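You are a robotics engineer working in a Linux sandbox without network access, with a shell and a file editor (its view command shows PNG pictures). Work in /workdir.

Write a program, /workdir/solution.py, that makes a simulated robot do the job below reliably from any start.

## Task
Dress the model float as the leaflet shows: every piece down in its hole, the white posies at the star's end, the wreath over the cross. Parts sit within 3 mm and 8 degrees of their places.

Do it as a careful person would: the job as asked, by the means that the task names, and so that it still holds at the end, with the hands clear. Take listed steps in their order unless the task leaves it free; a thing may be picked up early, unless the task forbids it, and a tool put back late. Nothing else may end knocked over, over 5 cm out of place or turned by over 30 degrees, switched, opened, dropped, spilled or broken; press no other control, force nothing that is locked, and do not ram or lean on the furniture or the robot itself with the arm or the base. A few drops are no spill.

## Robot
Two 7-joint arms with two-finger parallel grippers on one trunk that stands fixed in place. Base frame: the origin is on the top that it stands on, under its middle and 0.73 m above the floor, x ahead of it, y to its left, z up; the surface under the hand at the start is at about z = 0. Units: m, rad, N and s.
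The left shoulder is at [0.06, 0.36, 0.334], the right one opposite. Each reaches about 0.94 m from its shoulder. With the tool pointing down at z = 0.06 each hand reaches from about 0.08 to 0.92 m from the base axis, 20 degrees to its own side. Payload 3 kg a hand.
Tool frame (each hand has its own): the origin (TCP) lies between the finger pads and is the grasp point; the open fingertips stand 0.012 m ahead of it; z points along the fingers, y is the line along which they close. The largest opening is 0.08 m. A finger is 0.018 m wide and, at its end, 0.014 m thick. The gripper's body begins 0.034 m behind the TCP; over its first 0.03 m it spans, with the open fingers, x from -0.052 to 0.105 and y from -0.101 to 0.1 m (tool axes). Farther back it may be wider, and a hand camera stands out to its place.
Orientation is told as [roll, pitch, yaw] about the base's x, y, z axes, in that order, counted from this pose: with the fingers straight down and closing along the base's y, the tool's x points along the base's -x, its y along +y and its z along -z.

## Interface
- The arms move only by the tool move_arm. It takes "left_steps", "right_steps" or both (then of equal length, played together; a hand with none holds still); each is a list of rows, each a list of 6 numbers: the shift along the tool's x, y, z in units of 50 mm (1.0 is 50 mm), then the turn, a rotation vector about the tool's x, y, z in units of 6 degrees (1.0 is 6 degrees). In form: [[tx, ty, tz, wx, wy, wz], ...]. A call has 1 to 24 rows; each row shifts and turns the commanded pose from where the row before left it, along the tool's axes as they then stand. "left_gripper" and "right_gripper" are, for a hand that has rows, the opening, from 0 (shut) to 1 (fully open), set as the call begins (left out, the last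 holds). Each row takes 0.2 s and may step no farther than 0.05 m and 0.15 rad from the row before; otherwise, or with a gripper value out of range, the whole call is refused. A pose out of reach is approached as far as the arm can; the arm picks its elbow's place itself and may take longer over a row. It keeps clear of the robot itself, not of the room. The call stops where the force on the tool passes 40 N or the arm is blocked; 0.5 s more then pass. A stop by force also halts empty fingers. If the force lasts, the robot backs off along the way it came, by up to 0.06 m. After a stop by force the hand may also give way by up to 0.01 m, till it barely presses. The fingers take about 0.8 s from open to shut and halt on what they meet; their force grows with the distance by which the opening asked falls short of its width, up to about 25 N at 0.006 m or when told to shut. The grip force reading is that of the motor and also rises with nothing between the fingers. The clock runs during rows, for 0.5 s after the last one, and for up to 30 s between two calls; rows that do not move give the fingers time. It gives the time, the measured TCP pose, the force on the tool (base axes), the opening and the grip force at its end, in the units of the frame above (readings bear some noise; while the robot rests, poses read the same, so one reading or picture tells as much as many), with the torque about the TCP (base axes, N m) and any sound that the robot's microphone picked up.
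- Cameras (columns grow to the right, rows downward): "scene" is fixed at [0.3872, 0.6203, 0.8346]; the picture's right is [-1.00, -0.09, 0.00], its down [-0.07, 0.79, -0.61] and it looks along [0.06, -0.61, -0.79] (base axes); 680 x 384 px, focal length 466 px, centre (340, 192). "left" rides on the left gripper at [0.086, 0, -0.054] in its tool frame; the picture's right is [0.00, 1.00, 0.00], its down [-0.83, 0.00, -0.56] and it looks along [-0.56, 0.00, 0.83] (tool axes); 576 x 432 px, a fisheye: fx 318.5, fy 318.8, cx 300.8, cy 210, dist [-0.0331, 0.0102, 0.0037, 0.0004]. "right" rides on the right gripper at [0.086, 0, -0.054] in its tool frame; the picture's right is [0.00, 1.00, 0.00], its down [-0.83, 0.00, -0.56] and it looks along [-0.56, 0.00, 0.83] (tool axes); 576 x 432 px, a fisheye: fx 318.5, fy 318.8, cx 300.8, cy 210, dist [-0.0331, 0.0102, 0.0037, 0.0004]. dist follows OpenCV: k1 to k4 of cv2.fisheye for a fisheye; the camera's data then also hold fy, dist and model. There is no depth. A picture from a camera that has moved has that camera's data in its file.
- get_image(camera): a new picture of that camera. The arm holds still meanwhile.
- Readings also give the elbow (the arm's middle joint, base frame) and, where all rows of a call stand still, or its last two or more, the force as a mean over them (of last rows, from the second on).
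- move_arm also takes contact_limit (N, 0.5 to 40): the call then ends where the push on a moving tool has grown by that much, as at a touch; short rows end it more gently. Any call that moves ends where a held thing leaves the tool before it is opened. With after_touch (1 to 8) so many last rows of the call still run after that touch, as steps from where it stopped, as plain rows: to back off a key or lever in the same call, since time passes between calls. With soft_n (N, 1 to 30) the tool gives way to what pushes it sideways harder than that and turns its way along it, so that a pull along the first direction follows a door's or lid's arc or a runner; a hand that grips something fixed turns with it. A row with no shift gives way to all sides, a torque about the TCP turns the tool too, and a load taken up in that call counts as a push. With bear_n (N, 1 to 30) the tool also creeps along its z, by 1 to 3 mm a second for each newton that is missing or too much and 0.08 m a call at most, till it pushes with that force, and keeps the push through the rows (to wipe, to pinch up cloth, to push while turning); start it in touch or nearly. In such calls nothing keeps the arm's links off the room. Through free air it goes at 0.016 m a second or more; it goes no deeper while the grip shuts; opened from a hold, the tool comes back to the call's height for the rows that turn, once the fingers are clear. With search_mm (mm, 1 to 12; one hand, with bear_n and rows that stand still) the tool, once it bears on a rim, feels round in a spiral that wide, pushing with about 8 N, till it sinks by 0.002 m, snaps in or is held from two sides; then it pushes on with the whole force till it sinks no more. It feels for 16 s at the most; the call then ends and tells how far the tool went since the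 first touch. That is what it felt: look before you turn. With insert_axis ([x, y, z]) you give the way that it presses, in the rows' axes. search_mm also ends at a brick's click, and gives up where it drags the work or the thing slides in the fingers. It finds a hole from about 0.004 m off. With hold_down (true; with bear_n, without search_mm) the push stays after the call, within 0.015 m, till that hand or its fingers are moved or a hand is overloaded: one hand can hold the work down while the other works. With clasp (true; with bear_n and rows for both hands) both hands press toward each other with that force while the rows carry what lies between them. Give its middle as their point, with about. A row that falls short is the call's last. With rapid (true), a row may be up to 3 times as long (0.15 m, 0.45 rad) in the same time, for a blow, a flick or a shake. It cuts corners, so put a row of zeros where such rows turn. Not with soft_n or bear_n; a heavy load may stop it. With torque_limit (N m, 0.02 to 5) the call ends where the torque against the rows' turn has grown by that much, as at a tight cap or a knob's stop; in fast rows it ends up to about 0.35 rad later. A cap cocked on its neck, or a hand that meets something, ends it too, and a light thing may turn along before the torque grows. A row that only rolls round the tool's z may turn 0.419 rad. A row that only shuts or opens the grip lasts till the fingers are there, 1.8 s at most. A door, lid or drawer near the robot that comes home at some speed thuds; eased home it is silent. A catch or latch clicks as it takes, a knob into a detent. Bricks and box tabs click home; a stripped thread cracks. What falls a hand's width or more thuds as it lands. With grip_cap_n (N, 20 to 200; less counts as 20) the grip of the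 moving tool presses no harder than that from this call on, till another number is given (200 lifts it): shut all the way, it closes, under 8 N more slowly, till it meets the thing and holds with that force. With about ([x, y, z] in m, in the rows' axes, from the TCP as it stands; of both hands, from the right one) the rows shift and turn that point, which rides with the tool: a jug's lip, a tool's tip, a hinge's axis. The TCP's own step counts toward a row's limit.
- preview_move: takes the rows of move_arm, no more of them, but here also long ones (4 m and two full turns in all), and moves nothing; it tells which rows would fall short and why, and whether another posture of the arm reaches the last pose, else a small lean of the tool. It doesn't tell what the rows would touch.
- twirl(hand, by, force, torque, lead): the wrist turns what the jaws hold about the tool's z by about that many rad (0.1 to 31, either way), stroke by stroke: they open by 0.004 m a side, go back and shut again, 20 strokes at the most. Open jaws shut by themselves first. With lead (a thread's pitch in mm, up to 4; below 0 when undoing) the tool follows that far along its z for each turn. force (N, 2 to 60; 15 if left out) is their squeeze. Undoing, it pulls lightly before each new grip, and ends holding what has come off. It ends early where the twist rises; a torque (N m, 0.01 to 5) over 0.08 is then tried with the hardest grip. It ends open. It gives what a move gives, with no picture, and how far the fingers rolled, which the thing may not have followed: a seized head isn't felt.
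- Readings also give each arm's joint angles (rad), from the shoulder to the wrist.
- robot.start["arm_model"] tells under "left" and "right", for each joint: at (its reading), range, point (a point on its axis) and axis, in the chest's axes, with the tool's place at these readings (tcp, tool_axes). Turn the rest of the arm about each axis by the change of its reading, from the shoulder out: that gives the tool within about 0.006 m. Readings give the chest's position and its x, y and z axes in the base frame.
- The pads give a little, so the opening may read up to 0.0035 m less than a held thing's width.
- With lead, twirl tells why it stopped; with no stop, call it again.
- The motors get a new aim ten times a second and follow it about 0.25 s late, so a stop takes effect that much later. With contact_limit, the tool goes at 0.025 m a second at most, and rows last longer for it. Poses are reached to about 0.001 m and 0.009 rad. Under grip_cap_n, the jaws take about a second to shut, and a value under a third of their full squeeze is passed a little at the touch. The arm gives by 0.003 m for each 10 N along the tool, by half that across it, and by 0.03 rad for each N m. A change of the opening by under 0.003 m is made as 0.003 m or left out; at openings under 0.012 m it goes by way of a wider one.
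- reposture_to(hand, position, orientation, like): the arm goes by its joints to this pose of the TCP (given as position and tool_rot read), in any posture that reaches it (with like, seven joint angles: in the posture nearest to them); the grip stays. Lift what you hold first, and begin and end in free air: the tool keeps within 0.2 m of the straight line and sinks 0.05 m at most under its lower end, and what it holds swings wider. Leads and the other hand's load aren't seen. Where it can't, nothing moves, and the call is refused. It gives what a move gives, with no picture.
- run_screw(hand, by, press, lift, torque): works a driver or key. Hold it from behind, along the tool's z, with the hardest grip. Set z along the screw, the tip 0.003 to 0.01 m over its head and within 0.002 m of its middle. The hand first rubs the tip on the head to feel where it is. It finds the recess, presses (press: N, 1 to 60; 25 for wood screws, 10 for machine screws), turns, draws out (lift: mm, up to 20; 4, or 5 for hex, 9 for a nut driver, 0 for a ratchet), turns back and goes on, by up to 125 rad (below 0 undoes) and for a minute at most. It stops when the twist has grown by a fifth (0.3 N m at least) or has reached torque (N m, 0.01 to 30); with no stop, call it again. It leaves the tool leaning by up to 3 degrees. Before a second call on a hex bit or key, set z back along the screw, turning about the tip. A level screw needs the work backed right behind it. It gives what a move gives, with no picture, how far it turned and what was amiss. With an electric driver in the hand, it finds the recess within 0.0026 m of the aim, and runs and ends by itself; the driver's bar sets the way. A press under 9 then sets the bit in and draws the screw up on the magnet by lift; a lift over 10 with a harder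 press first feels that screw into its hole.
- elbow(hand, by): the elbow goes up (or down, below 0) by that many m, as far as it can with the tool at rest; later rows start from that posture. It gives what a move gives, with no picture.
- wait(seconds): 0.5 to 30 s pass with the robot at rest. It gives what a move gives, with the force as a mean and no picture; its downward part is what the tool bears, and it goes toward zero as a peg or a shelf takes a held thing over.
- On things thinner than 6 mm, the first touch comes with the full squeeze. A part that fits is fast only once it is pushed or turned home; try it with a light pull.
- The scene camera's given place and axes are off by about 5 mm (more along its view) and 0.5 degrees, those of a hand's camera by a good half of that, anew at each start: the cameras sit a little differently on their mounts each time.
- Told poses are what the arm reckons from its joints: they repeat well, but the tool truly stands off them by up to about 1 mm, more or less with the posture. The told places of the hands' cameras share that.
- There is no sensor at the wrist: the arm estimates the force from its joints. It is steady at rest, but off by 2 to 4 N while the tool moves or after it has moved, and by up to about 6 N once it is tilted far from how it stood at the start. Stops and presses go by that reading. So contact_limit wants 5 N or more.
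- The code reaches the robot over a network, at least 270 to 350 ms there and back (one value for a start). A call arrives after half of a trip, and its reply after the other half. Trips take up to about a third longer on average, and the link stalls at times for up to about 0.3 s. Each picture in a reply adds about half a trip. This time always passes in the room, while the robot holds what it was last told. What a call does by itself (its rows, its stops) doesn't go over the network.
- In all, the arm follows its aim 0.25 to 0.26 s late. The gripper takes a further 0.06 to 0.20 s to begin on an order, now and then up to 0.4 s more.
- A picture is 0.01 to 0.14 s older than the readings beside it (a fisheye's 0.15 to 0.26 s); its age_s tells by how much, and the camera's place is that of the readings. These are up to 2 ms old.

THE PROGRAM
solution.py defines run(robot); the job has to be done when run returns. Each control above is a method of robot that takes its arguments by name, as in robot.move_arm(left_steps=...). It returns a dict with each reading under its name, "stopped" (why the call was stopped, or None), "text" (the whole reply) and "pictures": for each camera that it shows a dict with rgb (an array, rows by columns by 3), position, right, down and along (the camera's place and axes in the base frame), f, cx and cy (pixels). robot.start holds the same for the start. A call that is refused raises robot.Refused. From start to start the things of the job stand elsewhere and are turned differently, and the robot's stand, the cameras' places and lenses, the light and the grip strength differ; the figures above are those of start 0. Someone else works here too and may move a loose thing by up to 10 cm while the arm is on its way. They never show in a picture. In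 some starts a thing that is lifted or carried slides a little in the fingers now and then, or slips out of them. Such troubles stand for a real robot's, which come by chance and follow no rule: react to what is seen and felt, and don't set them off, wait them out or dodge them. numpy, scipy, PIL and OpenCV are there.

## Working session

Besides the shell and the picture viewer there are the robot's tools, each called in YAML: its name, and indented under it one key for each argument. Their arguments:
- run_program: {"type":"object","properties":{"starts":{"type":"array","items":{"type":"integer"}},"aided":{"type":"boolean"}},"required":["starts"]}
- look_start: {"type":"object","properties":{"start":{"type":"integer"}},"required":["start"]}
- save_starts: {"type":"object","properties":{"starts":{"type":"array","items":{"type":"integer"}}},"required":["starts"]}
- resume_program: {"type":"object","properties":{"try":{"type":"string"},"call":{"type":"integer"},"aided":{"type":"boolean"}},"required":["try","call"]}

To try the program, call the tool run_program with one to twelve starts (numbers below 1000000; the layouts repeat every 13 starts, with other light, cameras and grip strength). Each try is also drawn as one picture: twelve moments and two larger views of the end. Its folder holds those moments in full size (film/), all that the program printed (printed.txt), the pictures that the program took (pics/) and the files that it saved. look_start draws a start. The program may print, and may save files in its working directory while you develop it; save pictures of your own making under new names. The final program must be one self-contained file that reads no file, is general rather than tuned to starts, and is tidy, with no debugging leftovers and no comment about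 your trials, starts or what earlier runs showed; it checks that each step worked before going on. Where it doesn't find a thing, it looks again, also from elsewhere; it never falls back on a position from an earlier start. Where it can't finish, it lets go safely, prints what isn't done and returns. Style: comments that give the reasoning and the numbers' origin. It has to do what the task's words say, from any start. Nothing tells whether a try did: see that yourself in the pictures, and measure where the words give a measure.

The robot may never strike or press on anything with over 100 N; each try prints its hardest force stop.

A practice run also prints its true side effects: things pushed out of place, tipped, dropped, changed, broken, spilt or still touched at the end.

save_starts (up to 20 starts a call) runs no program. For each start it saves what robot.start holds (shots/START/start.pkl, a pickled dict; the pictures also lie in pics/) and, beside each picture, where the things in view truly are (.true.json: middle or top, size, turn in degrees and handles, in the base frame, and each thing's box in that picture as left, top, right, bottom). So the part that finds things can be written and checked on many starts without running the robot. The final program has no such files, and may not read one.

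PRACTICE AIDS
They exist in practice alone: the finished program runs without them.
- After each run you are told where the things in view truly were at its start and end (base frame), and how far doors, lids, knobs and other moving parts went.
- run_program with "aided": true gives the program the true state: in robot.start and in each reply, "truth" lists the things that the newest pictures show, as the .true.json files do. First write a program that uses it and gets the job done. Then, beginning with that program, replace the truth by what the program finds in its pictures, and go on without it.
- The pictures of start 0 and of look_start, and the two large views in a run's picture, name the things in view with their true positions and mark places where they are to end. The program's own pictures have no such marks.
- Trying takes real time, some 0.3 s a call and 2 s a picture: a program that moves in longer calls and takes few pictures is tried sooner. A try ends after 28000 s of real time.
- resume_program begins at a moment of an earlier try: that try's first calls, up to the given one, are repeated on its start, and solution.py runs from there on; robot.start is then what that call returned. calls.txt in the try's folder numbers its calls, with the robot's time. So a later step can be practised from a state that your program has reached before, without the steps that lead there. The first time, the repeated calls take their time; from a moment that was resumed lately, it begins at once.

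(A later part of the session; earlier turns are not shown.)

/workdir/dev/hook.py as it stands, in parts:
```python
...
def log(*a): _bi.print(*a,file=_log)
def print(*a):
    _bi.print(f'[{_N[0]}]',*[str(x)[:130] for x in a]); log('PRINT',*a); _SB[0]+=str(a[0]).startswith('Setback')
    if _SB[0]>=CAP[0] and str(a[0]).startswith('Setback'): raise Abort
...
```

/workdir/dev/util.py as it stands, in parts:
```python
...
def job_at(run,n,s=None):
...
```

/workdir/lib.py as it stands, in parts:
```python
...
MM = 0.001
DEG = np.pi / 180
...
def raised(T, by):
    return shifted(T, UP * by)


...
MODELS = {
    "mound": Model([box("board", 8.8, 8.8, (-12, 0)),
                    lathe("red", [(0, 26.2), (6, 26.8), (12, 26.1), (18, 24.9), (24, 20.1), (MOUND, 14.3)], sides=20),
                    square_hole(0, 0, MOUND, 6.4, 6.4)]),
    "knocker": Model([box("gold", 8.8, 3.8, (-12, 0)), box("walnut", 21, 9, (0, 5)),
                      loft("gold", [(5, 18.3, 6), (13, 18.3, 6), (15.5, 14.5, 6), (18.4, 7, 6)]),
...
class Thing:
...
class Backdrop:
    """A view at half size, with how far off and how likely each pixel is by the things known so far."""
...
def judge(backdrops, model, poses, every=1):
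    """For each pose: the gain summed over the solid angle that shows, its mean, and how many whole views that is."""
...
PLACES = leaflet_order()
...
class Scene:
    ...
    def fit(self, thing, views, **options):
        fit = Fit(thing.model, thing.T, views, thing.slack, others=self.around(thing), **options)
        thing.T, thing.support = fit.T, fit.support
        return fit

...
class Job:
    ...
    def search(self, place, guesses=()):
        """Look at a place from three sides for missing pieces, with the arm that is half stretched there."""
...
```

```bash
cd /workdir && cat src/20_models.py
```

```text
# ---------------------------------------------------------------- solid models

# Each material's colour in hand camera pictures, as logarithms relative to the table's colour:
# the means of red/green, blue/green and brightness, their spreads, and the slopes of
# red/green with blue/green, red/green with brightness and blue/green with brightness.
COLOURS = {
    "table": (-0.01, 0.00, -0.10, 0.019, 0.024, 0.36, 0.11, 0.00, 0.05),
    "floor": (0.22, -0.11, 0.02, 0.021, 0.032, 0.24, -0.18, -0.04, 0.16),
    "board": (0.37, -0.24, -0.42, 0.026, 0.036, 0.32, -0.10, -0.05, 0.04),
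    "deck": (0.49, -0.22, -0.59, 0.029, 0.077, 0.28, -0.41, -0.02, 0.24),
    "tier": (0.26, -0.36, -0.10, 0.019, 0.045, 0.25, -0.10, -0.03, 0.16),
    "band": (0.35, -0.70, -0.71, 0.037, 0.149, 0.34, -0.17, -0.10, 0.51),
    "skirt": (0.76, 0.12, -1.32, 0.069, 0.055, 0.27, 0.41, -0.13, 0.15),
    "hole": (0.44, -0.61, -1.62, 0.141, 0.437, 0.53, -0.10, -0.16, -0.12),
    "gold": (0.35, -0.75, -0.55, 0.058, 0.209, 0.38, -0.13, -0.13, 0.38),
    "amber": (0.50, -0.68, -0.69, 0.038, 0.311, 0.27, -0.19, -0.03, 0.70),
    "pink": (0.75, 0.38, -0.29, 0.040, 0.047, 0.32, 0.97, -0.16, 0.08),
    "white": (0.13, 0.07, 0.05, 0.028, 0.033, 0.34, -0.20, -0.04, 0.10),
    "silver": (0.13, 0.06, -0.10, 0.033, 0.040, 0.40, -0.20, -0.04, 0.10),
    "leaf": (0.10, 0.00, -1.00, 0.150, 0.100, 0.40, 0.00, 0.00, 0.00),
    "wax": (0.20, -0.16, -0.04, 0.027, 0.030, 0.31, -0.10, -0.11, 0.14),
    "red": (1.20, 0.18, -0.75, 0.063, 0.035, 0.30, 0.82, -0.15, 0.10),
    "yellow": (0.33, -0.94, -0.41, 0.022, 0.120, 0.28, -0.04, -0.06, 0.30),
    "walnut": (0.45, -0.19, -1.09, 0.059, 0.114, 0.33, -0.55, -0.04, 0.30),
}
MATERIAL = {name: i for i, name in enumerate([*COLOURS, "paper", "robot", "anything"])}
# How far (mm) petals, studs, facets and fringes stand off the models' outlines; other materials are true to 0.3 mm.
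ROUGHNESS = {"red": 1.0, "pink": 1.0, "white": 0.8, "leaf": 1.0, "yellow": 0.6, "amber": 0.8, "skirt": 2.5}


def box(material, x, y, z):
    """x and y are ranges or half widths, z is a range."""
    x, y = [(-v, v) if np.isscalar(v) else v for v in (x, y)]
    return material, np.array(list(itertools.product(x, y, z)), float)


def lathe(material, profile, at=(0, 0), sides=16):
    """A convex turned body from its (height, radius) outline."""
    a = np.arange(sides) * 2 * np.pi / sides
    grow = 2 / (1 + np.cos(np.pi / sides))  # the polygon straddles the true circle
    return material, np.array([(at[0] + grow * r * c, at[1] + grow * r * s, z)
                               for z, r in profile for c, s in zip(np.cos(a), np.sin(a))])


def loft(material, layers):
    """A convex body through rectangles, each (height, half x, half y)."""
    return material, np.array([(*corner, z) for z, x, y in layers for corner in four(x, y)], float)


def four(x, y):
    return [(sx * x, sy * y) for sy in (-1, 1) for sx in (-1, 1)]


def round_hole(x, y, z, radius):
    """A hole is drawn as a dark skin on the face that it is in."""
    return lathe("hole", [(z - 0.02, radius), (z + 0.02, radius)], (x, y), 12)


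def square_hole(x, y, z, half_x, half_y):
    return box("hole", (x - half_x, x + half_x), (y - half_y, y + half_y), (z - 0.02, z + 0.02))


def all_round(count):
    """Directions spread evenly over a sphere, along a golden-angle spiral."""
    z, a = np.linspace(-1, 1, count), np.arange(count) * 2.39996
    return np.stack([np.sqrt(1 - z * z) * np.cos(a), np.sqrt(1 - z * z) * np.sin(a), z], 1)


SIDES = all_round(90)


class Model:
    """A thing made of convex solids. With a spacing (mm), it also gets the points that finding it needs."""

    def __init__(self, solids, spacing=4):
        planes, starts, edges, facets = [], [], [], []
        for index, (material, corners) in enumerate(solids):
            hull = ConvexHull(corners * MM)
            starts.append(sum(len(p) for p in planes))
            planes.append(np.unique(hull.equations.round(7), axis=0))
            for face, (triangle, others) in enumerate(zip(hull.simplices, hull.neighbors)):
                normal = hull.equations[face, :3]
                facets.append((*hull.points[triangle], normal, [index] * 3))
                for k, other in enumerate(others):
                    if face < other and normal @ hull.equations[other, :3] < 0.99999:
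                        edges.append((*hull.points[np.delete(triangle, k)], normal, hull.equations[other, :3],
                                      [ROUGHNESS.get(material, 0.3) * MM] * 3))
        self.planes, self.starts, self.edges = np.vstack(planes), np.array(starts), np.array(edges)
        self.materials = np.array([MATERIAL[name] for name, _ in solids])
        self.corners = np.vstack([corners for _, corners in solids]) * MM
        self.centre = (self.corners.min(0) + self.corners.max(0)) / 2
        self.radius = np.linalg.norm(self.corners - self.centre, axis=1).max()
        if spacing:
            self.sample_skin(np.array(facets, float), 240 if self.radius < 0.1 else 2000)
            self.sample_edges(spacing * MM)
            self.find_rests()

    def sample_skin(self, facets, count):
        """Points spread evenly over the outer skin, and the area that each shows toward each of SIDES."""
        random = np.random.default_rng(0)
        area = np.linalg.norm(np.cross(facets[:, 1] - facets[:, 0], facets[:, 2] - facets[:, 0]), axis=1) / 2
        chosen = facets[random.choice(len(facets), 4 * count, p=area / area.sum())]
        points = np.einsum("ni,nij->nj", random.dirichlet(np.ones(3), len(chosen)), chosen[:, :3])
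        outer = self.distance(points + chosen[:, 3] * 0.1 * MM) > 0
        self.skin, chosen = points[outer][:count], chosen[outer][:count]
        self.skin_materials = self.materials[chosen[:, 4, 0].astype(int)]
        self.shown = np.maximum(SIDES @ chosen[:, 3].T, 0) * area.sum() * outer.mean() / count
        for shown, side in zip(self.shown, SIDES):
            eye = self.centre + side * 8 * self.radius
            shown *= self.cast(np.eye(4), eye, unit(self.skin - eye))[0] > np.linalg.norm(self.skin - eye, axis=1) - MM

    def sample_edges(self, spacing):
        """Points along the edges, for clearances; of those in one cell the outermost stays."""
        points = np.vstack([np.linspace(a, b, int(np.linalg.norm(b - a) / spacing) + 2) for a, b in self.edges[:, :2]])
        points = points[np.argsort(-np.linalg.norm(points - self.centre, axis=1))]
        points = points[self.distance(points) > -0.3 * MM]
        self.cloud = points[np.unique(np.floor(points / spacing), axis=0, return_index=True)[1]]

    def find_rests(self):
        """The poses in which it can lie on a level face with its centre over the origin; the first is in a hole."""
        faces, weight = ConvexHull(self.corners).equations, self.skin.mean(0) * (0, 0, 1)
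        height = -(faces[:, :3] @ weight + faces[:, 3])
        feet = weight + faces[:, :3] * height[:, None]
        stable = np.flatnonzero((feet @ faces[:, :3].T + faces[:, 3]).max(1) < 1e-6)
        alike = np.round(np.stack([faces[stable, 2] * 20, height[stable] / MM / 2], 1))
        faces = faces[stable[np.unique(alike, axis=0, return_index=True)[1]]]
        rests = pose(np.outer(-faces[:, 3], UP), swing(faces[:, :3], -UP))
        self.rests = np.concatenate([np.eye(4)[None], shifted(rests, spot(rests, self.centre) * (-1, -1, 0))])

    def distance(self, points):
        """At most the distance from the model; below zero inside it."""
        outside = points @ self.planes[:, :3].T + self.planes[:, 3]
        return np.maximum.reduceat(outside, self.starts, axis=-1).min(-1)

    def tops(self, T, xy):
        """The model's highest point over each place, -inf where it isn't."""
        normals = self.planes[:, :3] @ T[:3, :3].T
        slope = np.where(np.abs(normals[:, 2]) < 1e-6, 1e-6, normals[:, 2])
        meet = (-(xy @ normals[:, :2].T + self.planes[:, 3] - normals @ T[:3, 3]) / slope).astype(np.float32)
        top = np.minimum.reduceat(np.where(slope > 0, meet, np.inf), self.starts, axis=1)
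        bottom = np.maximum.reduceat(np.where(slope < 0, meet, -np.inf), self.starts, axis=1)
        return np.where(top >= bottom, top, -np.inf).max(1)

    def cast(self, T, origin, rays):
        """How far each ray goes till it meets the model at pose T, and the material there."""
        origin, rays = spot(inv(T), origin), rays @ T[:3, :3]
        depth, material = np.full(len(rays), np.inf), np.full(len(rays), -1)
        to_centre = self.centre - origin
        near = np.flatnonzero((rays @ to_centre) ** 2 > to_centre @ to_centre - self.radius ** 2)
        height = (self.planes[:, :3] @ origin + self.planes[:, 3]).astype(np.float32)
        for part in np.array_split(near, 1 + len(near) * len(height) // 400000):
            slope = (rays[part] @ self.planes[:, :3].T + 1e-12).astype(np.float32)
            meet = -height / slope
            enter = np.maximum.reduceat(np.where(slope < 0, meet, -np.inf), self.starts, axis=1)
            leave = np.minimum.reduceat(np.where(slope > 0, meet, np.inf), self.starts, axis=1)
            enter[(enter > leave) | (enter < 0)] = np.inf
            depth[part], material[part] = enter.min(1), self.materials[enter.argmin(1)]
        return depth, np.where(np.isfinite(depth), material, -1)


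# All sizes are the kit's own, measured from hand camera pictures of its parts.
# The float's frame lies on the table under its middle; the star's end, which
# has the knocker's slot, is at -y.
DECK, TIER, BOARD_TOP, MOUND = 80, 108, 20, 29
LANTERN_HOLES, POSY_HOLES, STICK_HOLES, SLOT = four(83, 127), four(83, 46), four(34, 72), (0, -127)
FLOAT = Model(
    [box("skirt", 102, 147, (0, 58)), box("band", 105, 150, (58, DECK - 0.3)), box("deck", 105, 150, (DECK - 0.3, DECK)),
     box("band", 56, 95, (DECK, TIER - 0.3)), box("tier", 56, 95, (TIER - 0.3, TIER)),
     square_hole(0, 0, TIER, 9.5, 9.5), square_hole(*SLOT, DECK, 9.5, 4.5)]
    + [round_hole(x, y, DECK, 4.8) for x, y in LANTERN_HOLES + POSY_HOLES]
    + [round_hole(x, y, TIER, 4.8) for x, y in STICK_HOLES], spacing=6)
BOARD = Model([box("board", 90, 140, (0, BOARD_TOP))], spacing=6)
BOARD_HOLES = [(x, y) for x in (-62, 0, 62) for y in (-102, -34, 34, 102)]
# The leaflet, an A3 card, leans back by 30 degrees over its folded foot; its frame lies in the middle of the fold.
LEAFLET = Model([("paper", np.array([(x, y, z) for x in (-212, 212) for y, z in ((0, 0), (150, 260), (153, 258), (3, 0))], float)),
                 box("paper", 212, (0, 190), (0, 1))], spacing=8)
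# The robot's own fixed parts in the base frame: the trunk's post with its foot and plate, and the arms' feet.
STAND_SOLIDS = [lathe("robot", [(0, 50), (60, 50)], (10, 3)), box("robot", (-65, 65), 35, (60, 130)),
                lathe("robot", [(130, 26), (900, 26)])] + [solid for y in (-360, 360) for solid in (
                    box("robot", (-60, 80), (y - 92, y + 92), (0, 25)), box("robot", (-90, 60), (y - 70, y + 70), (25, 110)),
                    lathe("robot", [(0, 73), (30, 73), (140, 58)], (60, y)), lathe("robot", [(140, 58), (390, 58)], (60, y)))]
STAND = Model(STAND_SOLIDS, spacing=None)

# A piece's frame has z along its axis and its origin where it rests on the
# face that it is stuck into; its pin is below that.
PIN = [(-12, 2.5), (-10, 4), (0, 4)]


def posy(colour):
    return Model([lathe("silver", PIN), lathe(colour, [(0, 10.7), (3, 10.7), (8, 6)]),
                  lathe(colour, [(8, 6), (13, 11), (26, 11), (30, 8.5)]), lathe(colour, [(30, 8.5), (35, 11.5)]),
                  lathe("leaf", [(35, 12), (37, 12)]), lathe(colour, [(37, 11.5), (40, 14), (46, 14), (48.5, 10)]),
                  lathe(colour, [(48.5, 8), (51, 9.5), (55, 9), (58.5, 4)])])


MODELS = {
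    "mound": Model([box("board", 8.8, 8.8, (-12, 0)),
                    lathe("red", [(0, 26.2), (6, 26.8), (12, 26.1), (18, 24.9), (24, 20.1), (MOUND, 14.3)], sides=20),
                    square_hole(0, 0, MOUND, 6.4, 6.4)]),
    "knocker": Model([box("gold", 8.8, 3.8, (-12, 0)), box("walnut", 21, 9, (0, 5)),
                      loft("gold", [(5, 18.3, 6), (13, 18.3, 6), (15.5, 14.5, 6), (18.4, 7, 6)]),
                      loft("gold", [(18.4, 7, 6), (25, 6.5, 6), (28, 3.5, 6)])]),
    "candlestick": Model([lathe("gold", PIN), lathe("gold", [(0, 11.6), (4, 11.6), (9, 4.5)]),
                          lathe("gold", [(9, 4.5), (12, 7.4), (18, 4)]),
                          lathe("gold", [(18, 4), (23.4, 9.3), (40, 9.3)]), round_hole(0, 0, 40, 7.1)]),
    "white posy": posy("white"),
    "pink posy": posy("pink"),
    "lantern": Model([lathe("silver", PIN), lathe("silver", [(0, 12), (3, 12), (9, 4.5)]),
                      lathe("silver", [(9, 4.5), (20, 4.5)]), lathe("silver", [(20, 4.5), (24.7, 12.8), (27, 12.8)]),
                      lathe("amber", [(27, 12.3), (56, 12.3)]), lathe("silver", [(56, 14.2), (61, 14.2), (71, 2.3)]),
                      lathe("silver", [(71, 2), (75, 3.2), (79, 0.6)], sides=8)]),
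    "taper": Model([lathe("wax", [(-14, 4.3), (-12, 6), (43.5, 6), (45.5, 4)])]),
    "cross": Model([box("walnut", 6, 6, (-14, 112)), box("walnut", 49, 6, (80, 92)),
                    loft("gold", [(111, 6.5, 6.5), (118, 6.5, 6.5), (126, 2, 2)])]
                   + [box("gold", (s * 49, s * 54), 6.5, (79.5, 92.5)) for s in (-1, 1)]
                   + [box("white", (s * 28, s * 40), 7, (80, 93)) for s in (-1, 1)]
                   + [box("white", (s * 28, s * 40.5), (t * 6, t * 7), (35, 80)) for s, t in four(1, 1)]),
    "wreath": Model([lathe("yellow", [(0, 15.3), (14, 15.3)]), lathe("yellow", [(3, 15), (5.5, 19.2), (8.5, 19.2), (11, 15)]),
                     round_hole(0, 0, 0, 9.4), round_hole(0, 0, 14, 9.4)]),
}

TURNS = {kind: {"mound": 4, "knocker": 2, "cross": 2}.get(kind, 0) for kind in MODELS}  # like turns in a circle; 0: round
```

```bash
cd /workdir && cat src/30_seeing.py
```

```text
# ---------------------------------------------------------------- cameras

def gripper_solids(opening):
    """The hand in its tool frame (mm): the robot's data sheet, and side views of one hand by the other."""
    half = opening / MM / 2
    # Each finger's sections, from its tip back: z, half its width, and its inner and outer face from the pad.
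    sections = [((12, 9, 0, 14), (-8, 9, 0, 14)), ((-8, 9, 6, 15), (-18, 10, 6, 21)),
                ((-18, 10, 6, 21), (-28, 10.5, 6, 26.5), (-34, 10.5, 6, 26.5))]
    fingers = [("robot", np.array([(x, s * (half + y), z) for z, width, *faces in part for x in (-width, width) for y in faces]))
               for s in (-1, 1) for part in sections]
    return fingers + [
        ("robot", np.vstack([loft("robot", [(-34, 18.5, 96), (-41, 20, 101), (-95, 21, 104)])[1],
                             lathe("robot", [(-108, 32)])[1]])),                 # palm
        box("robot", (-53, -20), 19, (-92, -48)),                                # the box on its back
        ("robot", np.array([(x, y, z) for x, z in ((98, -46), (111, -66), (86, -84), (72, -63)) for y in (-15, 15)], float)),  # camera
        ("robot", np.array([(x, y, z + t) for x, z in ((28, -98), (80, -70)) for y, t in four(7, 8)], float)),  # its stalk
        box("robot", 20, 95, (-140, -108)),                                      # the wrist's handle
        lathe("robot", [(-265, 47), (-108, 47)], sides=8)]                       # wrist


# The camera in the tool frame, from the data sheet: it leans 34.2 degrees toward the fingers.
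# Its axes are the picture's right, its down and its view.
CAMERA = pose((0.086, 0, -0.054), rot((0, -34.2 * DEG, 0)) @ rot(UP * np.pi / 2))


class View:
    """One picture with its fisheye camera."""

    def __init__(self, picture, mount, white, tool, opening, robot_parts=()):
        self.rgb = np.asarray(picture["rgb"])
        self.focal = float(picture["f"]), float(picture["fy"])
        self.middle = float(picture["cx"]), float(picture["cy"])
        self.dist = [float(k) for k in picture["dist"]]
        self.mount, self.white = mount, white  # the arm's own arrays, so what is learnt later holds here too
        self.tool, self.opening, self.robot_parts = tool, opening, list(robot_parts)
        self.smooth = cv2.GaussianBlur(self.rgb.astype(np.float32), (0, 0), 0.6)

    @property
    def camera(self):
        """It is reckoned from the tool's pose, so that an error of that shifts the fingers and what is seen alike."""
        return self.tool @ CAMERA @ self.mount

    @property
    def eye(self):
        return self.camera[:3, 3]

    def bend(self, theta):
        t2, k = theta * theta, self.dist
        return 1 + t2 * (k[0] + t2 * (k[1] + t2 * (k[2] + t2 * k[3])))

    def project(self, points):
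        camera = self.camera
        return np.stack(self.image_of(*np.moveaxis((points - camera[:3, 3]) @ camera[:3, :3], -1, 0)), -1)

    def image_of(self, x, y, z):
        """Column and row of a point given in the camera's axes."""
        r = np.sqrt(x * x + y * y) + 1e-12
        theta = np.minimum(np.arctan2(r, z), 1.4)
        scale = theta * self.bend(theta) / r
        return x * scale * self.focal[0] + self.middle[0], y * scale * self.focal[1] + self.middle[1]

    def slopes(self, points):
        """Pixels per metre of a point's movement along each base axis: n x 2 x 3."""
        moved = self.project(points[:, None] + np.eye(3) * 1e-5)
        return np.swapaxes(moved - self.project(points)[:, None], 1, 2) / 1e-5

    def rays(self, pixels):
        m = (pixels - self.middle) / self.focal
        theta = reach = np.hypot(m[..., 0], m[..., 1]) + 1e-12
        for _ in range(4):
            theta = reach / self.bend(theta)
        local = np.concatenate([m * (np.sin(theta) / reach)[..., None], np.cos(theta)[..., None]], -1)
        return local @ self.camera[:3, :3].T

    def inside(self, pixels, border=3):
        return ((pixels > border) & (pixels < np.array(self.rgb.shape[1::-1]) - 1 - border)).all(-1)

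    def behind_hand(self, rays, margin):
        """How far the rays go till they meet this camera's own fingers or palm, grown by the margin."""
        origin, rays = spot(inv(self.tool), self.eye), (rays @ self.tool[:3, :3]).astype(np.float32) + 1e-9
        depth = np.full(len(rays), np.inf)
        for _, corners in gripper_solids(self.opening)[:6] + [box("robot", 21, 103, (-60, -35))]:
            a = (corners.min(0) * MM - margin - origin).astype(np.float32) / rays
            b = (corners.max(0) * MM + margin - origin).astype(np.float32) / rays
            enter, leave = np.minimum(a, b).max(1), np.maximum(a, b).min(1)
            depth = np.where((enter < leave) & (enter > 0), np.minimum(depth, enter), depth)
        return depth


# ---------------------------------------------------------------- fitting outlines

# How far a fit may move a thing (three shifts, three turns) that rests on a known level, and one that leans on something.
FLAT = np.array([4 * MM, 4 * MM, 1e-6, 1e-6, 1e-6, 10 * DEG])
FREE = np.array([4 * MM] * 3 + [10 * DEG] * 3)


class Thing:
    def __init__(self, kind, model, T, slack=FLAT):
        self.kind, self.model, self.T, self.slack = kind, model, T, slack

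    @property
    def centre(self):
        return spot(self.T, self.model.centre)


def outline(view, model, T, others, step):
    """Points (model frame) where the picture must show an edge, with the edge's normal and its roughness in pixels."""
    eye = view.eye
    a, b, n1, n2, rough = np.swapaxes(model.edges, 0, 1)
    to_eye = spot(inv(T), eye) - a
    front1, front2 = (n1 * to_eye).sum(1) > 0, (n2 * to_eye).sum(1) > 0
    drawn = (front1 != front2) | (front1 & ((n1 * n2).sum(1) < 0.75))
    a, b, rough = a[drawn], b[drawn], rough[drawn, 0]
    length = np.linalg.norm(view.project(carry(T, a)) - view.project(carry(T, b)), axis=1)
    count = np.where(length > 0.7, np.ceil(np.minimum(length, 600) / step), 0).astype(int)
    edge = np.repeat(np.arange(len(a)), count)
    share = (np.arange(len(edge)) - np.repeat(np.cumsum(count) - count, count) + 0.5) / count[edge]
    points = a[edge] + (b - a)[edge] * share[:, None]
    pixels = view.project(carry(T, points))
    along = unit(view.project(carry(T, points + unit(b - a)[edge] * 1e-4)) - pixels)
    keep = view.inside(pixels, 5)
    points, pixels, normals, rough = points[keep], pixels[keep], along[keep, ::-1] * (1, -1), rough[edge[keep]]
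    # An edge shows where the two sides of it differ and nothing lies in front of it.
    reach = np.linalg.norm(carry(T, points) - eye, axis=1)
    rays = view.rays(np.vstack([pixels - 0.6 * normals, pixels + 0.6 * normals]))
    depth, material = (v.reshape(2, -1) for v in model.cast(T, eye, rays))
    far = np.minimum(depth, 9)
    keep = (material[0] != material[1]) | (np.abs(far[0] - far[1]) > 5 * MM)
    keep &= (far.max(0) > 0.99 * reach - MM) & (far.min(0) < 1.01 * reach + MM)
    points, pixels, normals, reach, rough = points[keep], pixels[keep], normals[keep], reach[keep], rough[keep]
    rays = view.rays(np.vstack([pixels - 2 * normals, pixels + 2 * normals]))
    cover = view.behind_hand(rays, 1.2 * MM)
    for other in [*others, *view.robot_parts]:
        cover = np.minimum(cover, other.model.cast(other.T, eye, rays)[0] + 3 * MM)
    keep = np.flatnonzero(cover.reshape(2, -1).min(0) > reach)
    keep = keep[np.unique(np.floor(pixels[keep] / (0.6 * step)), axis=0, return_index=True)[1]]
    return points[keep], normals[keep], (rough * view.focal[0] / reach)[keep]


def find_edges(view, pixels, normals, spread):
    """The offset along each normal to the likeliest colour step within its spread, and how clear that step is (0 to 1)."""
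    offsets = np.arange(-2 * spread.max() - 2.5, 2 * spread.max() + 2.6, 0.5)
    along = normals[:, ::-1] * (1, -1)
    line = pixels[:, None] + normals[:, None] * offsets[:, None]
    colour = sum(cv2.remap(view.smooth, (line + side * along[:, None]).astype(np.float32), None, cv2.INTER_CUBIC,
                           borderMode=cv2.BORDER_REPLICATE) for side in (-1, 0, 1)) / 3
    step = np.linalg.norm(colour[:, 2:] - colour[:, :-2], axis=2)
    before, here, after = step[:, :-2], step[:, 1:-1], step[:, 2:]
    # A step of 10 grey levels a pixel stands well over the grain; stronger ones aren't better.
    clear = here ** 2 / (here ** 2 + 10.0 ** 2)
    far = np.abs(offsets[2:-2]) / spread[:, None]
    merit = clear * here ** 0.3 * np.exp(-0.5 * far ** 2) * ((here >= before) & (here > after) & (far < 3.5))
    at = np.arange(len(pixels)), merit.argmax(1)
    peak = 0.25 * (after - before)[at] / np.maximum((2 * here - before - after)[at], 1e-6)
    return offsets[2:-2][at[1]] + np.clip(peak, -0.25, 0.25), clear[at] * (merit[at] > 0)


def edge_equations(view, points, normals, rough, spread):
    """For outline points in the base frame: their misses, how clear they are, and the misses' slopes with a shift.

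    A miss counts in pixels on a smooth edge, and in as much more as a rough one may stand off.
    """
    grain = np.hypot(1, rough)
    miss, clear = find_edges(view, view.project(points), normals, np.hypot(spread, rough))
    return miss / grain, clear, np.einsum("ni,nij->nj", normals, view.slopes(points)) / grain[:, None]


def weight_of(clear):
    """Errors along one outline go together, so a view counts as some 40 points of half a pixel."""
    return clear * min(1.0, 40 / len(clear)) / 0.5 ** 2


def solve_robustly(rows, miss, weight, prior, offset, spread):
    """The step that best removes the misses, with far-off ones discounted."""
    step = np.zeros(len(prior))
    for scale in (2.0, 1.0, 0.6, 0.6):
        w = weight / (1 + ((miss - rows @ step) / (scale * spread)) ** 2) ** 2
        information = rows.T @ (rows * w[:, None]) + np.diag(prior ** -2.0)
        step = np.linalg.solve(information, rows.T @ (w * miss) - offset / prior ** 2)
    return step


class Fit:
    """The pose at which a model's outline best matches the views.

    The model may leave T by about `slack`: three shifts and three turns in `frame`.
    `support` is the share of the outline that lies on an edge in the pictures, and `weakest`
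    that share among the edges that face the worst way: a box that slid along its side keeps the others.
    """

    def __init__(self, model, T, views, slack, frame=None, others=(), spreads=(4, 2, 1.2, 1)):
        frame = pose(spot(T, model.centre)) if frame is None else frame
        self.T, self.support, self.weakest, self.count = T, 0.0, 1.0, 0
        moved = np.zeros(6)
        step = 3 if model.radius < 0.1 else 7
        for spread in spreads:
            parts = []
            for view in views:
                points, normals, rough = outline(view, model, self.T, others, step)
                if len(points) >= 8:
                    points = carry(self.T, points)
                    miss, clear, slope = edge_equations(view, points, normals, rough, spread)
                    lever = np.cross(points - spot(frame, moved[:3]), slope)
                    parts.append((np.hstack([slope @ frame[:3, :3], lever @ frame[:3, :3]]), miss, weight_of(clear), clear))
            if not parts:
                return
            rows, miss, weight, clear = (np.concatenate(part) for part in zip(*parts))
            change = solve_robustly(rows, miss, weight, slack, moved, spread)
            moved = moved + change
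            self.T = frame @ pose(moved[:3], rot(moved[3:])) @ inv(frame) @ T
        on_edge = clear * np.exp(-0.5 * (miss - rows @ change) ** 2)
        facing_way = (unit(rows[:, :2]) @ rot(np.outer(np.arange(0, 180, 15) * DEG, UP))[:, :2, 0].T) ** 4
        self.support, self.count = on_edge.mean(), len(miss)
        self.weakest = ((on_edge @ facing_way + 6) / (facing_way.sum(0) + 6)).min()  # under six points prove nothing


def calibrate(thing, views, mount, others=()):
    """Find a camera's mount error (changed in place) together with the pose of a thing on the table."""
    prior = np.array([4 * MM] * 3 + [0.5 * DEG] * 3 + [0.1, 0.1, 0.3])
    for spread in (6, 4, 3, 2, 1.5, 1, 1):
        parts = []
        for view in views:
            points, normals, rough = outline(view, thing.model, thing.T, others, 5)
            if len(points) >= 30:
                points, axes = carry(thing.T, points), view.camera[:3, :3]
                miss, clear, slope = edge_equations(view, points, normals, rough, spread)
                yaw = np.cross(points - thing.T[:3, 3], slope)[:, 2:]
                parts.append((np.hstack([-slope @ axes, -np.cross(points - view.eye, slope) @ axes, slope[:, :2], yaw]),
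                              miss, 4 * weight_of(clear)))
        if not parts:
            return
        rows, miss, weight = (np.concatenate(part) for part in zip(*parts))
        offset = np.r_[mount[:3, 3], turn_of(mount[:3, :3]), 0, 0, 0]
        change = solve_robustly(rows, miss, weight, prior, offset, spread)
        mount[:] = mount @ pose(change[:3], rot(change[3:6]))
        thing.T = pose(thing.T[:3, 3] + (*change[6:8], 0), rot(UP * change[8]) @ thing.T[:3, :3])
```

```bash
cd /workdir && grep -h "fit seat" runs/01[5-7]_*/log.txt | awk '{k=$3; if($4=="posy"){s=$6}else{s=$5}; sub("s","",s); a[k]=a[k]" "s} END{for(k in a) print k, a[k]}' | while read k rest; do echo $k $(echo $rest | tr ' ' '\n' | sort -n | head -9 | tr '\n' ' ') n=$(echo $rest | wc -w); done; grep -B3 "didn't stay" runs/01[5-7]_*/log.txt | grep "fit seat" | cut -c1-170; cat src/47_finding.py | sed -n 1,110p
```

```text
lantern 0.57 0.57 0.58 0.59 0.60 0.61 0.61 0.61 0.63 n=31
cross 0.27 0.33 0.37 0.39 0.41 0.57 0.57 0.60 0.69 n=9
wreath 0.38 0.39 0.40 0.51 0.58 0.62 0.64 0.64 0.66 n=10
white 0.22 0.68 0.68 0.71 0.71 0.72 0.73 0.74 0.74 n=17
pink 0.58 0.61 0.61 0.65 0.69 0.69 0.69 0.70 0.70 n=17
candlestick 0.58 0.59 0.61 0.62 0.62 0.64 0.65 0.66 0.67 n=44
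mound 0.63 0.76 0.76 0.79 0.79 0.81 0.81 0.82 0.82 n=11
knocker 0.42 0.46 0.50 0.50 0.50 0.54 0.56 0.56 0.58 n=11
taper 0.60 0.61 0.66 0.67 0.67 0.74 0.77 0.77 0.78 n=24
runs/016_start3/log.txt-      fit seat wreath n130 s0.58 w0.59 d[-3.4  1.4 -0. ] r[-0.  -0.   1.1] true-err [-6.2  1.   8. ]
runs/016_start3/log.txt-      fit seat wreath n128 s0.39 w0.36 d[-1.3  2.2  0. ] r[ 0. -0.  0.] true-err [-1.7  1.4  8. ]
runs/016_start7/log.txt-      fit seat taper n59 s0.78 w0.80 d[-2.7 -1.6  0. ] r[-0.  -0.   0.3] true-err [-4.1 -0.4 -2.3]
runs/016_start7/log.txt-      fit seat wreath n121 s0.62 w0.64 d[-2.3  1.3 -0. ] r[ 0.  -0.  -1.3] true-err [-5.1  4.   8. ]
runs/016_start7/log.txt-      fit seat wreath n129 s0.51 w0.52 d[ 2.6 -1.6 -0. ] r[ 0.   0.  -0.6] true-err [ 1.4 -1.8  8. ]
runs/017_start14/log.txt-      fit seat taper n70 s0.86 w0.87 d[ 4.5 -3.2  0. ] r[0.  0.  8.9] true-err [ 3.4 -3.1 -1.3]
runs/017_start23/log.txt-      fit seat cross n453 s0.33 w0.27 d[0.  0.4 0. ] r[-0.  -0.  -0.1] 
runs/017_start24/log.txt-      fit seat white posy n191 s0.22 w0.26 d[-2.5  1.3  0. ] r[-0.  -0.   0.8] true-err [ 2.8 11.9 -3.7]
runs/017_start24/log.txt-      fit seat cross n444 s0.27 w0.23 d[-1.5  2.4 -0. ] r[-0. -0. -0.] 

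# ---------------------------------------------------------------- finding things by colour and shape

TINT_LOW, TINT_STEP, TINT_COUNT = np.array([-0.2, -1.8, -2.6]), np.array([0.015, 0.025, 0.2]), (114, 96, 18)
HALF_SIZE = np.stack(np.meshgrid(np.arange(288), np.arange(216)), -1).reshape(-1, 2) * 2.0


def likelihoods():
    """For each material and each tint, the logarithm of that tint's likelihood."""
    tint = np.indices(TINT_COUNT, np.float32).reshape(3, -1).T * np.float32(TINT_STEP) + np.float32(TINT_LOW)
    table = {}
    for name, (*mean, s_red, s_blue, s_light, red_blue, red_light, blue_light) in COLOURS.items():
        red, blue, light = (tint - np.float32(mean)).T
        far = (((red - red_blue * blue - red_light * light) / s_red) ** 2
               + ((blue - blue_light * light) / s_blue) ** 2 + (light / s_light) ** 2)
        # Student's t with 6 degrees of freedom: its tails take in glints and deep shade.
        table[name] = 0.07 / (s_red * s_blue * s_light) * (1 + far / 6) ** -4.5
    table["anything"] = np.mean(list(table.values()), axis=0)
    table["skirt"] = np.maximum(table["skirt"], table["band"] / 2)  # it has a gilt fringe
    table["walnut"] = np.maximum(table["walnut"], table["hole"])  # in shade it is black
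    for metal in ("gold", "silver"):
        table[metal] = np.maximum(table[metal], 5 * (tint[:, 2] > 0.35))  # glints
    table["paper"] = table["robot"] = np.maximum(table["white"], table["anything"])
    # The floor of 0.05 lets a pixel that fits nothing, as on an edge, count for nothing.
    return np.log(np.array([table[name] for name in MATERIAL]) + 0.05).astype(np.float32)


LIKELIHOOD = likelihoods()


def tints(view, white):
    light = np.log(view.smooth[::2, ::2].reshape(-1, 3) * (150 / white) + 8)  # the 8 tames the grain in the dark
    return np.stack([light[:, 0] - light[:, 1], light[:, 2] - light[:, 1], light.mean(1) - np.log(158)], 1)


def table_colour(views):
    """The table is the least red of the large surfaces; its colour takes the camera's cast out."""
    rgb = np.vstack([view.smooth[::6, ::6].reshape(-1, 3) for view in views])
    rgb = rgb[rgb.min(1) > 40]
    hue = np.log(rgb[:, [0, 2]] / rgb[:, [1]])
    alike = hue[:, 0] < np.percentile(hue[:, 0], 15)
    for _ in range(3):
        alike = np.linalg.norm(hue - np.median(hue[alike], axis=0), axis=1) < 0.04
    return np.exp(np.insert(np.median(hue[alike], axis=0), 1, 0)) * np.median(rgb[alike, 1])


class Backdrop:
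    """A view at half size, with how far off and how likely each pixel is by the things known so far."""

    def __init__(self, view, table=None, things=()):
        self.view, self.rays = view, view.rays(HALF_SIZE).astype(np.float32)
        steps = np.clip((tints(view, view.white) - TINT_LOW) / TINT_STEP + 0.5, 0, np.array(TINT_COUNT) - 1)
        self.tint = np.ravel_multi_index(steps.astype(int).T, TINT_COUNT).astype(np.int32)
        self.depth = view.eye[2] / np.maximum(-self.rays[:, 2], 0.05)
        self.known = LIKELIHOOD[MATERIAL["anything"], self.tint]
        if table is not None:
            on_table = table.inside_by(view.eye + self.rays * self.depth[:, None]) > 0.015
            beyond = np.max([LIKELIHOOD[MATERIAL[name], self.tint] for name in ("table", "floor", "robot")], axis=0)
            self.known = np.where(on_table, LIKELIHOOD[MATERIAL["table"], self.tint], beyond)
        self.depth = np.minimum(self.depth, view.behind_hand(self.rays, 1.5 * MM))
        self.depth[np.linalg.norm(HALF_SIZE - view.middle, axis=1) > 325] = 0  # outside the lens's circle
        for thing in [*view.robot_parts, *things]:
            self.paint(thing)

    def paint(self, thing):
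        depth, material = thing.model.cast(thing.T, self.view.eye, self.rays)
        front = depth < self.depth
        self.depth[front], self.known[front] = depth[front], LIKELIHOOD[material[front], self.tint[front]]

    def with_things(self, things):
        more = copy.copy(self)
        more.depth, more.known = self.depth.copy(), self.known.copy()
        for thing in things:
            more.paint(thing)
        return more

    def gain(self, x, y, z, materials, behind):
        """For points in the camera's axes: by how much their materials explain the picture better, and if they show."""
        column, row = (np.rint(v / 2).astype(np.int32) for v in self.view.image_of(x, y, z))
        pixel = np.clip(row, 0, 215) * 288 + np.clip(column, 0, 287)
        shows = (pixel == row * 288 + column) & (column < 288) & (np.sqrt(x * x + y * y + z * z) < self.depth[pixel] + behind)
        return np.clip(LIKELIHOOD[materials, self.tint[pixel]] - self.known[pixel], -3, 3) * shows, shows

    def gain_at(self, points, materials, behind):
        return self.gain(*carry(inv(self.view.camera), points).T, materials, behind)

    def likelihood_at(self, points, material):
        """How much more the points that show look like this material than like a hole."""
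        return np.sum(self.gain_at(points, MATERIAL[material], 3 * MM)[0] - self.gain_at(points, MATERIAL["hole"], 3 * MM)[0])


def judge(backdrops, model, poses, every=1):
    """For each pose: the gain summed over the solid angle that shows, its mean, and how many whole views that is."""
    total, area, views = np.zeros((3, len(poses)))
    for backdrop in backdrops:
        T = (inv(backdrop.view.camera) @ poses).astype(np.float32)
        shown = model.shown[((spot(inv(T), (0, 0, 0)) - model.centre) @ SIDES.T).argmax(1), ::every]
        points = T[:, :3, :3] @ model.skin[::every].T.astype(np.float32) + T[:, :3, 3:]
        gain, shows = backdrop.gain(*np.swapaxes(points, 0, 1), model.skin_materials[::every], 3 * MM)
        shown = shown / (points * points).sum(1)
        total += (gain * shown).sum(1)
        area += (shows * shown).sum(1)
        views += (shows * shown).sum(1) / shown.sum(1)
    return total, total / np.maximum(area, 1e-9), views


def distinct(poses, totals, count, turns):
    """The best of the poses that differ by 40 degrees or 4 cm, for a thing that has so many like turns about its axis."""
    chosen, totals = [], totals.copy()
    while len(chosen) < count and np.isfinite(totals).any():
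```

```bash
cd /workdir && export OMP_NUM_THREADS=1 OPENBLAS_NUM_THREADS=1 && cat > dev/t2.py <<'E'
from dev.util import *
import re,collections
R=collections.defaultdict(list)
for run in sorted(glob.glob('runs/017_*')):
    L=open(run+'/log.txt').read().split('\n'); run=run[5:]
    for i,l in enumerate(L):
        m=re.match(r'> seat \w+ (.*)@\[(.*)\]',l)
        if m: kind=m[1]; xy=np.array(list(map(float,m[2].split())))*MM
        if 'fit seat' in l:
            n=int(re.search(r'v(\d+)',L[i-1])[1]); J,v=job_at(run,n); S=J.scene
            place=min((p for p in PLACES if p.kind==kind),key=lambda p:np.linalg.norm(p.T[:2,3]-xy))
            goal=S.goal(place); bad='stay' in L[i+1]
            b=[Backdrop(v,S.table,S.things)]
            out=[]
            for dz in (0,.012):
                p=Thing(kind,MODELS[kind],raised(goal,dz),np.array([MM,MM,MM,1*DEG,1*DEG,3*DEG]))
                f=S.fit(p,[v],spreads=(3,2,1.5)); out+=[f.support,judge(b,p.model,p.T[None])[1][0]]
            R[kind].append((*out,bad))
            if bad: print(run,n,kind,np.round(out,2))
for k,r in R.items():
    r=np.array(r); g=r[r[:,4]==0]; print('%-12s'%k,len(g),'supp',np.sort(g[:,0])[[0,1,-1]],'mean',np.sort(g[:,1])[[0,1,-1]],'| 12 high: supp',np.sort(g[:,2])[[0,-2,-1]],'mean',np.sort(g[:,3])[[0,-2,-1]],'min diff',(g[:,0]-g[:,2]).min().round(2))
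E
python -m dev.t2
```

```text
017_start14 204 taper [0.9  2.55 0.66 1.79]
017_start23 222 cross [ 0.33 -1.05  0.28 -0.31]
017_start24 110 white posy [ 0.21 -0.19  0.24 -1.26]
017_start24 212 cross [ 0.26 -0.85  0.25 -0.77]
knocker      7 supp [0.42 0.48 0.72] mean [2.23 2.38 2.61] | 12 high: supp [0.24 0.29 0.36] mean [0.98 2.   2.3 ] min diff 0.17
mound        7 supp [0.76 0.77 0.85] mean [2.29 2.32 2.47] | 12 high: supp [0.2  0.25 0.3 ] mean [0.67 1.31 1.32] min diff 0.53
candlestick  27 supp [0.6  0.65 0.81] mean [1.56 1.63 2.57] | 12 high: supp [0.14 0.38 0.39] mean [-0.84  1.33  1.8 ] min diff 0.34
pink posy    12 supp [0.59 0.61 0.79] mean [1.73 2.31 2.77] | 12 high: supp [0.21 0.5  0.5 ] mean [0.13 1.29 1.35] min diff 0.16
white posy   11 supp [0.68 0.72 0.8 ] mean [2.09 2.23 2.86] | 12 high: supp [0.3  0.43 0.52] mean [0.41 1.4  1.56] min diff 0.25
lantern      23 supp [0.58 0.59 0.72] mean [0.49 0.6  2.69] | 12 high: supp [0.24 0.47 0.49] mean [-0.91  1.98  2.03] min diff 0.12
taper        20 supp [0.64 0.64 0.92] mean [1.3  2.31 2.91] | 12 high: supp [0.49 0.68 0.68] mean [0.85 1.94 2.58] min diff 0.13
cross        4 supp [0.58 0.6  0.76] mean [1.43 2.47 2.76] | 12 high: supp [0.34 0.39 0.39] mean [-0.37  0.9   1.43] min diff 0.23
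wreath       4 supp [0.65 0.68 0.7 ] mean [1.81 1.82 2.  ] | 12 high: supp [0.29 0.33 0.39] mean [-0.04  0.44  0.63] min diff 0.31
```

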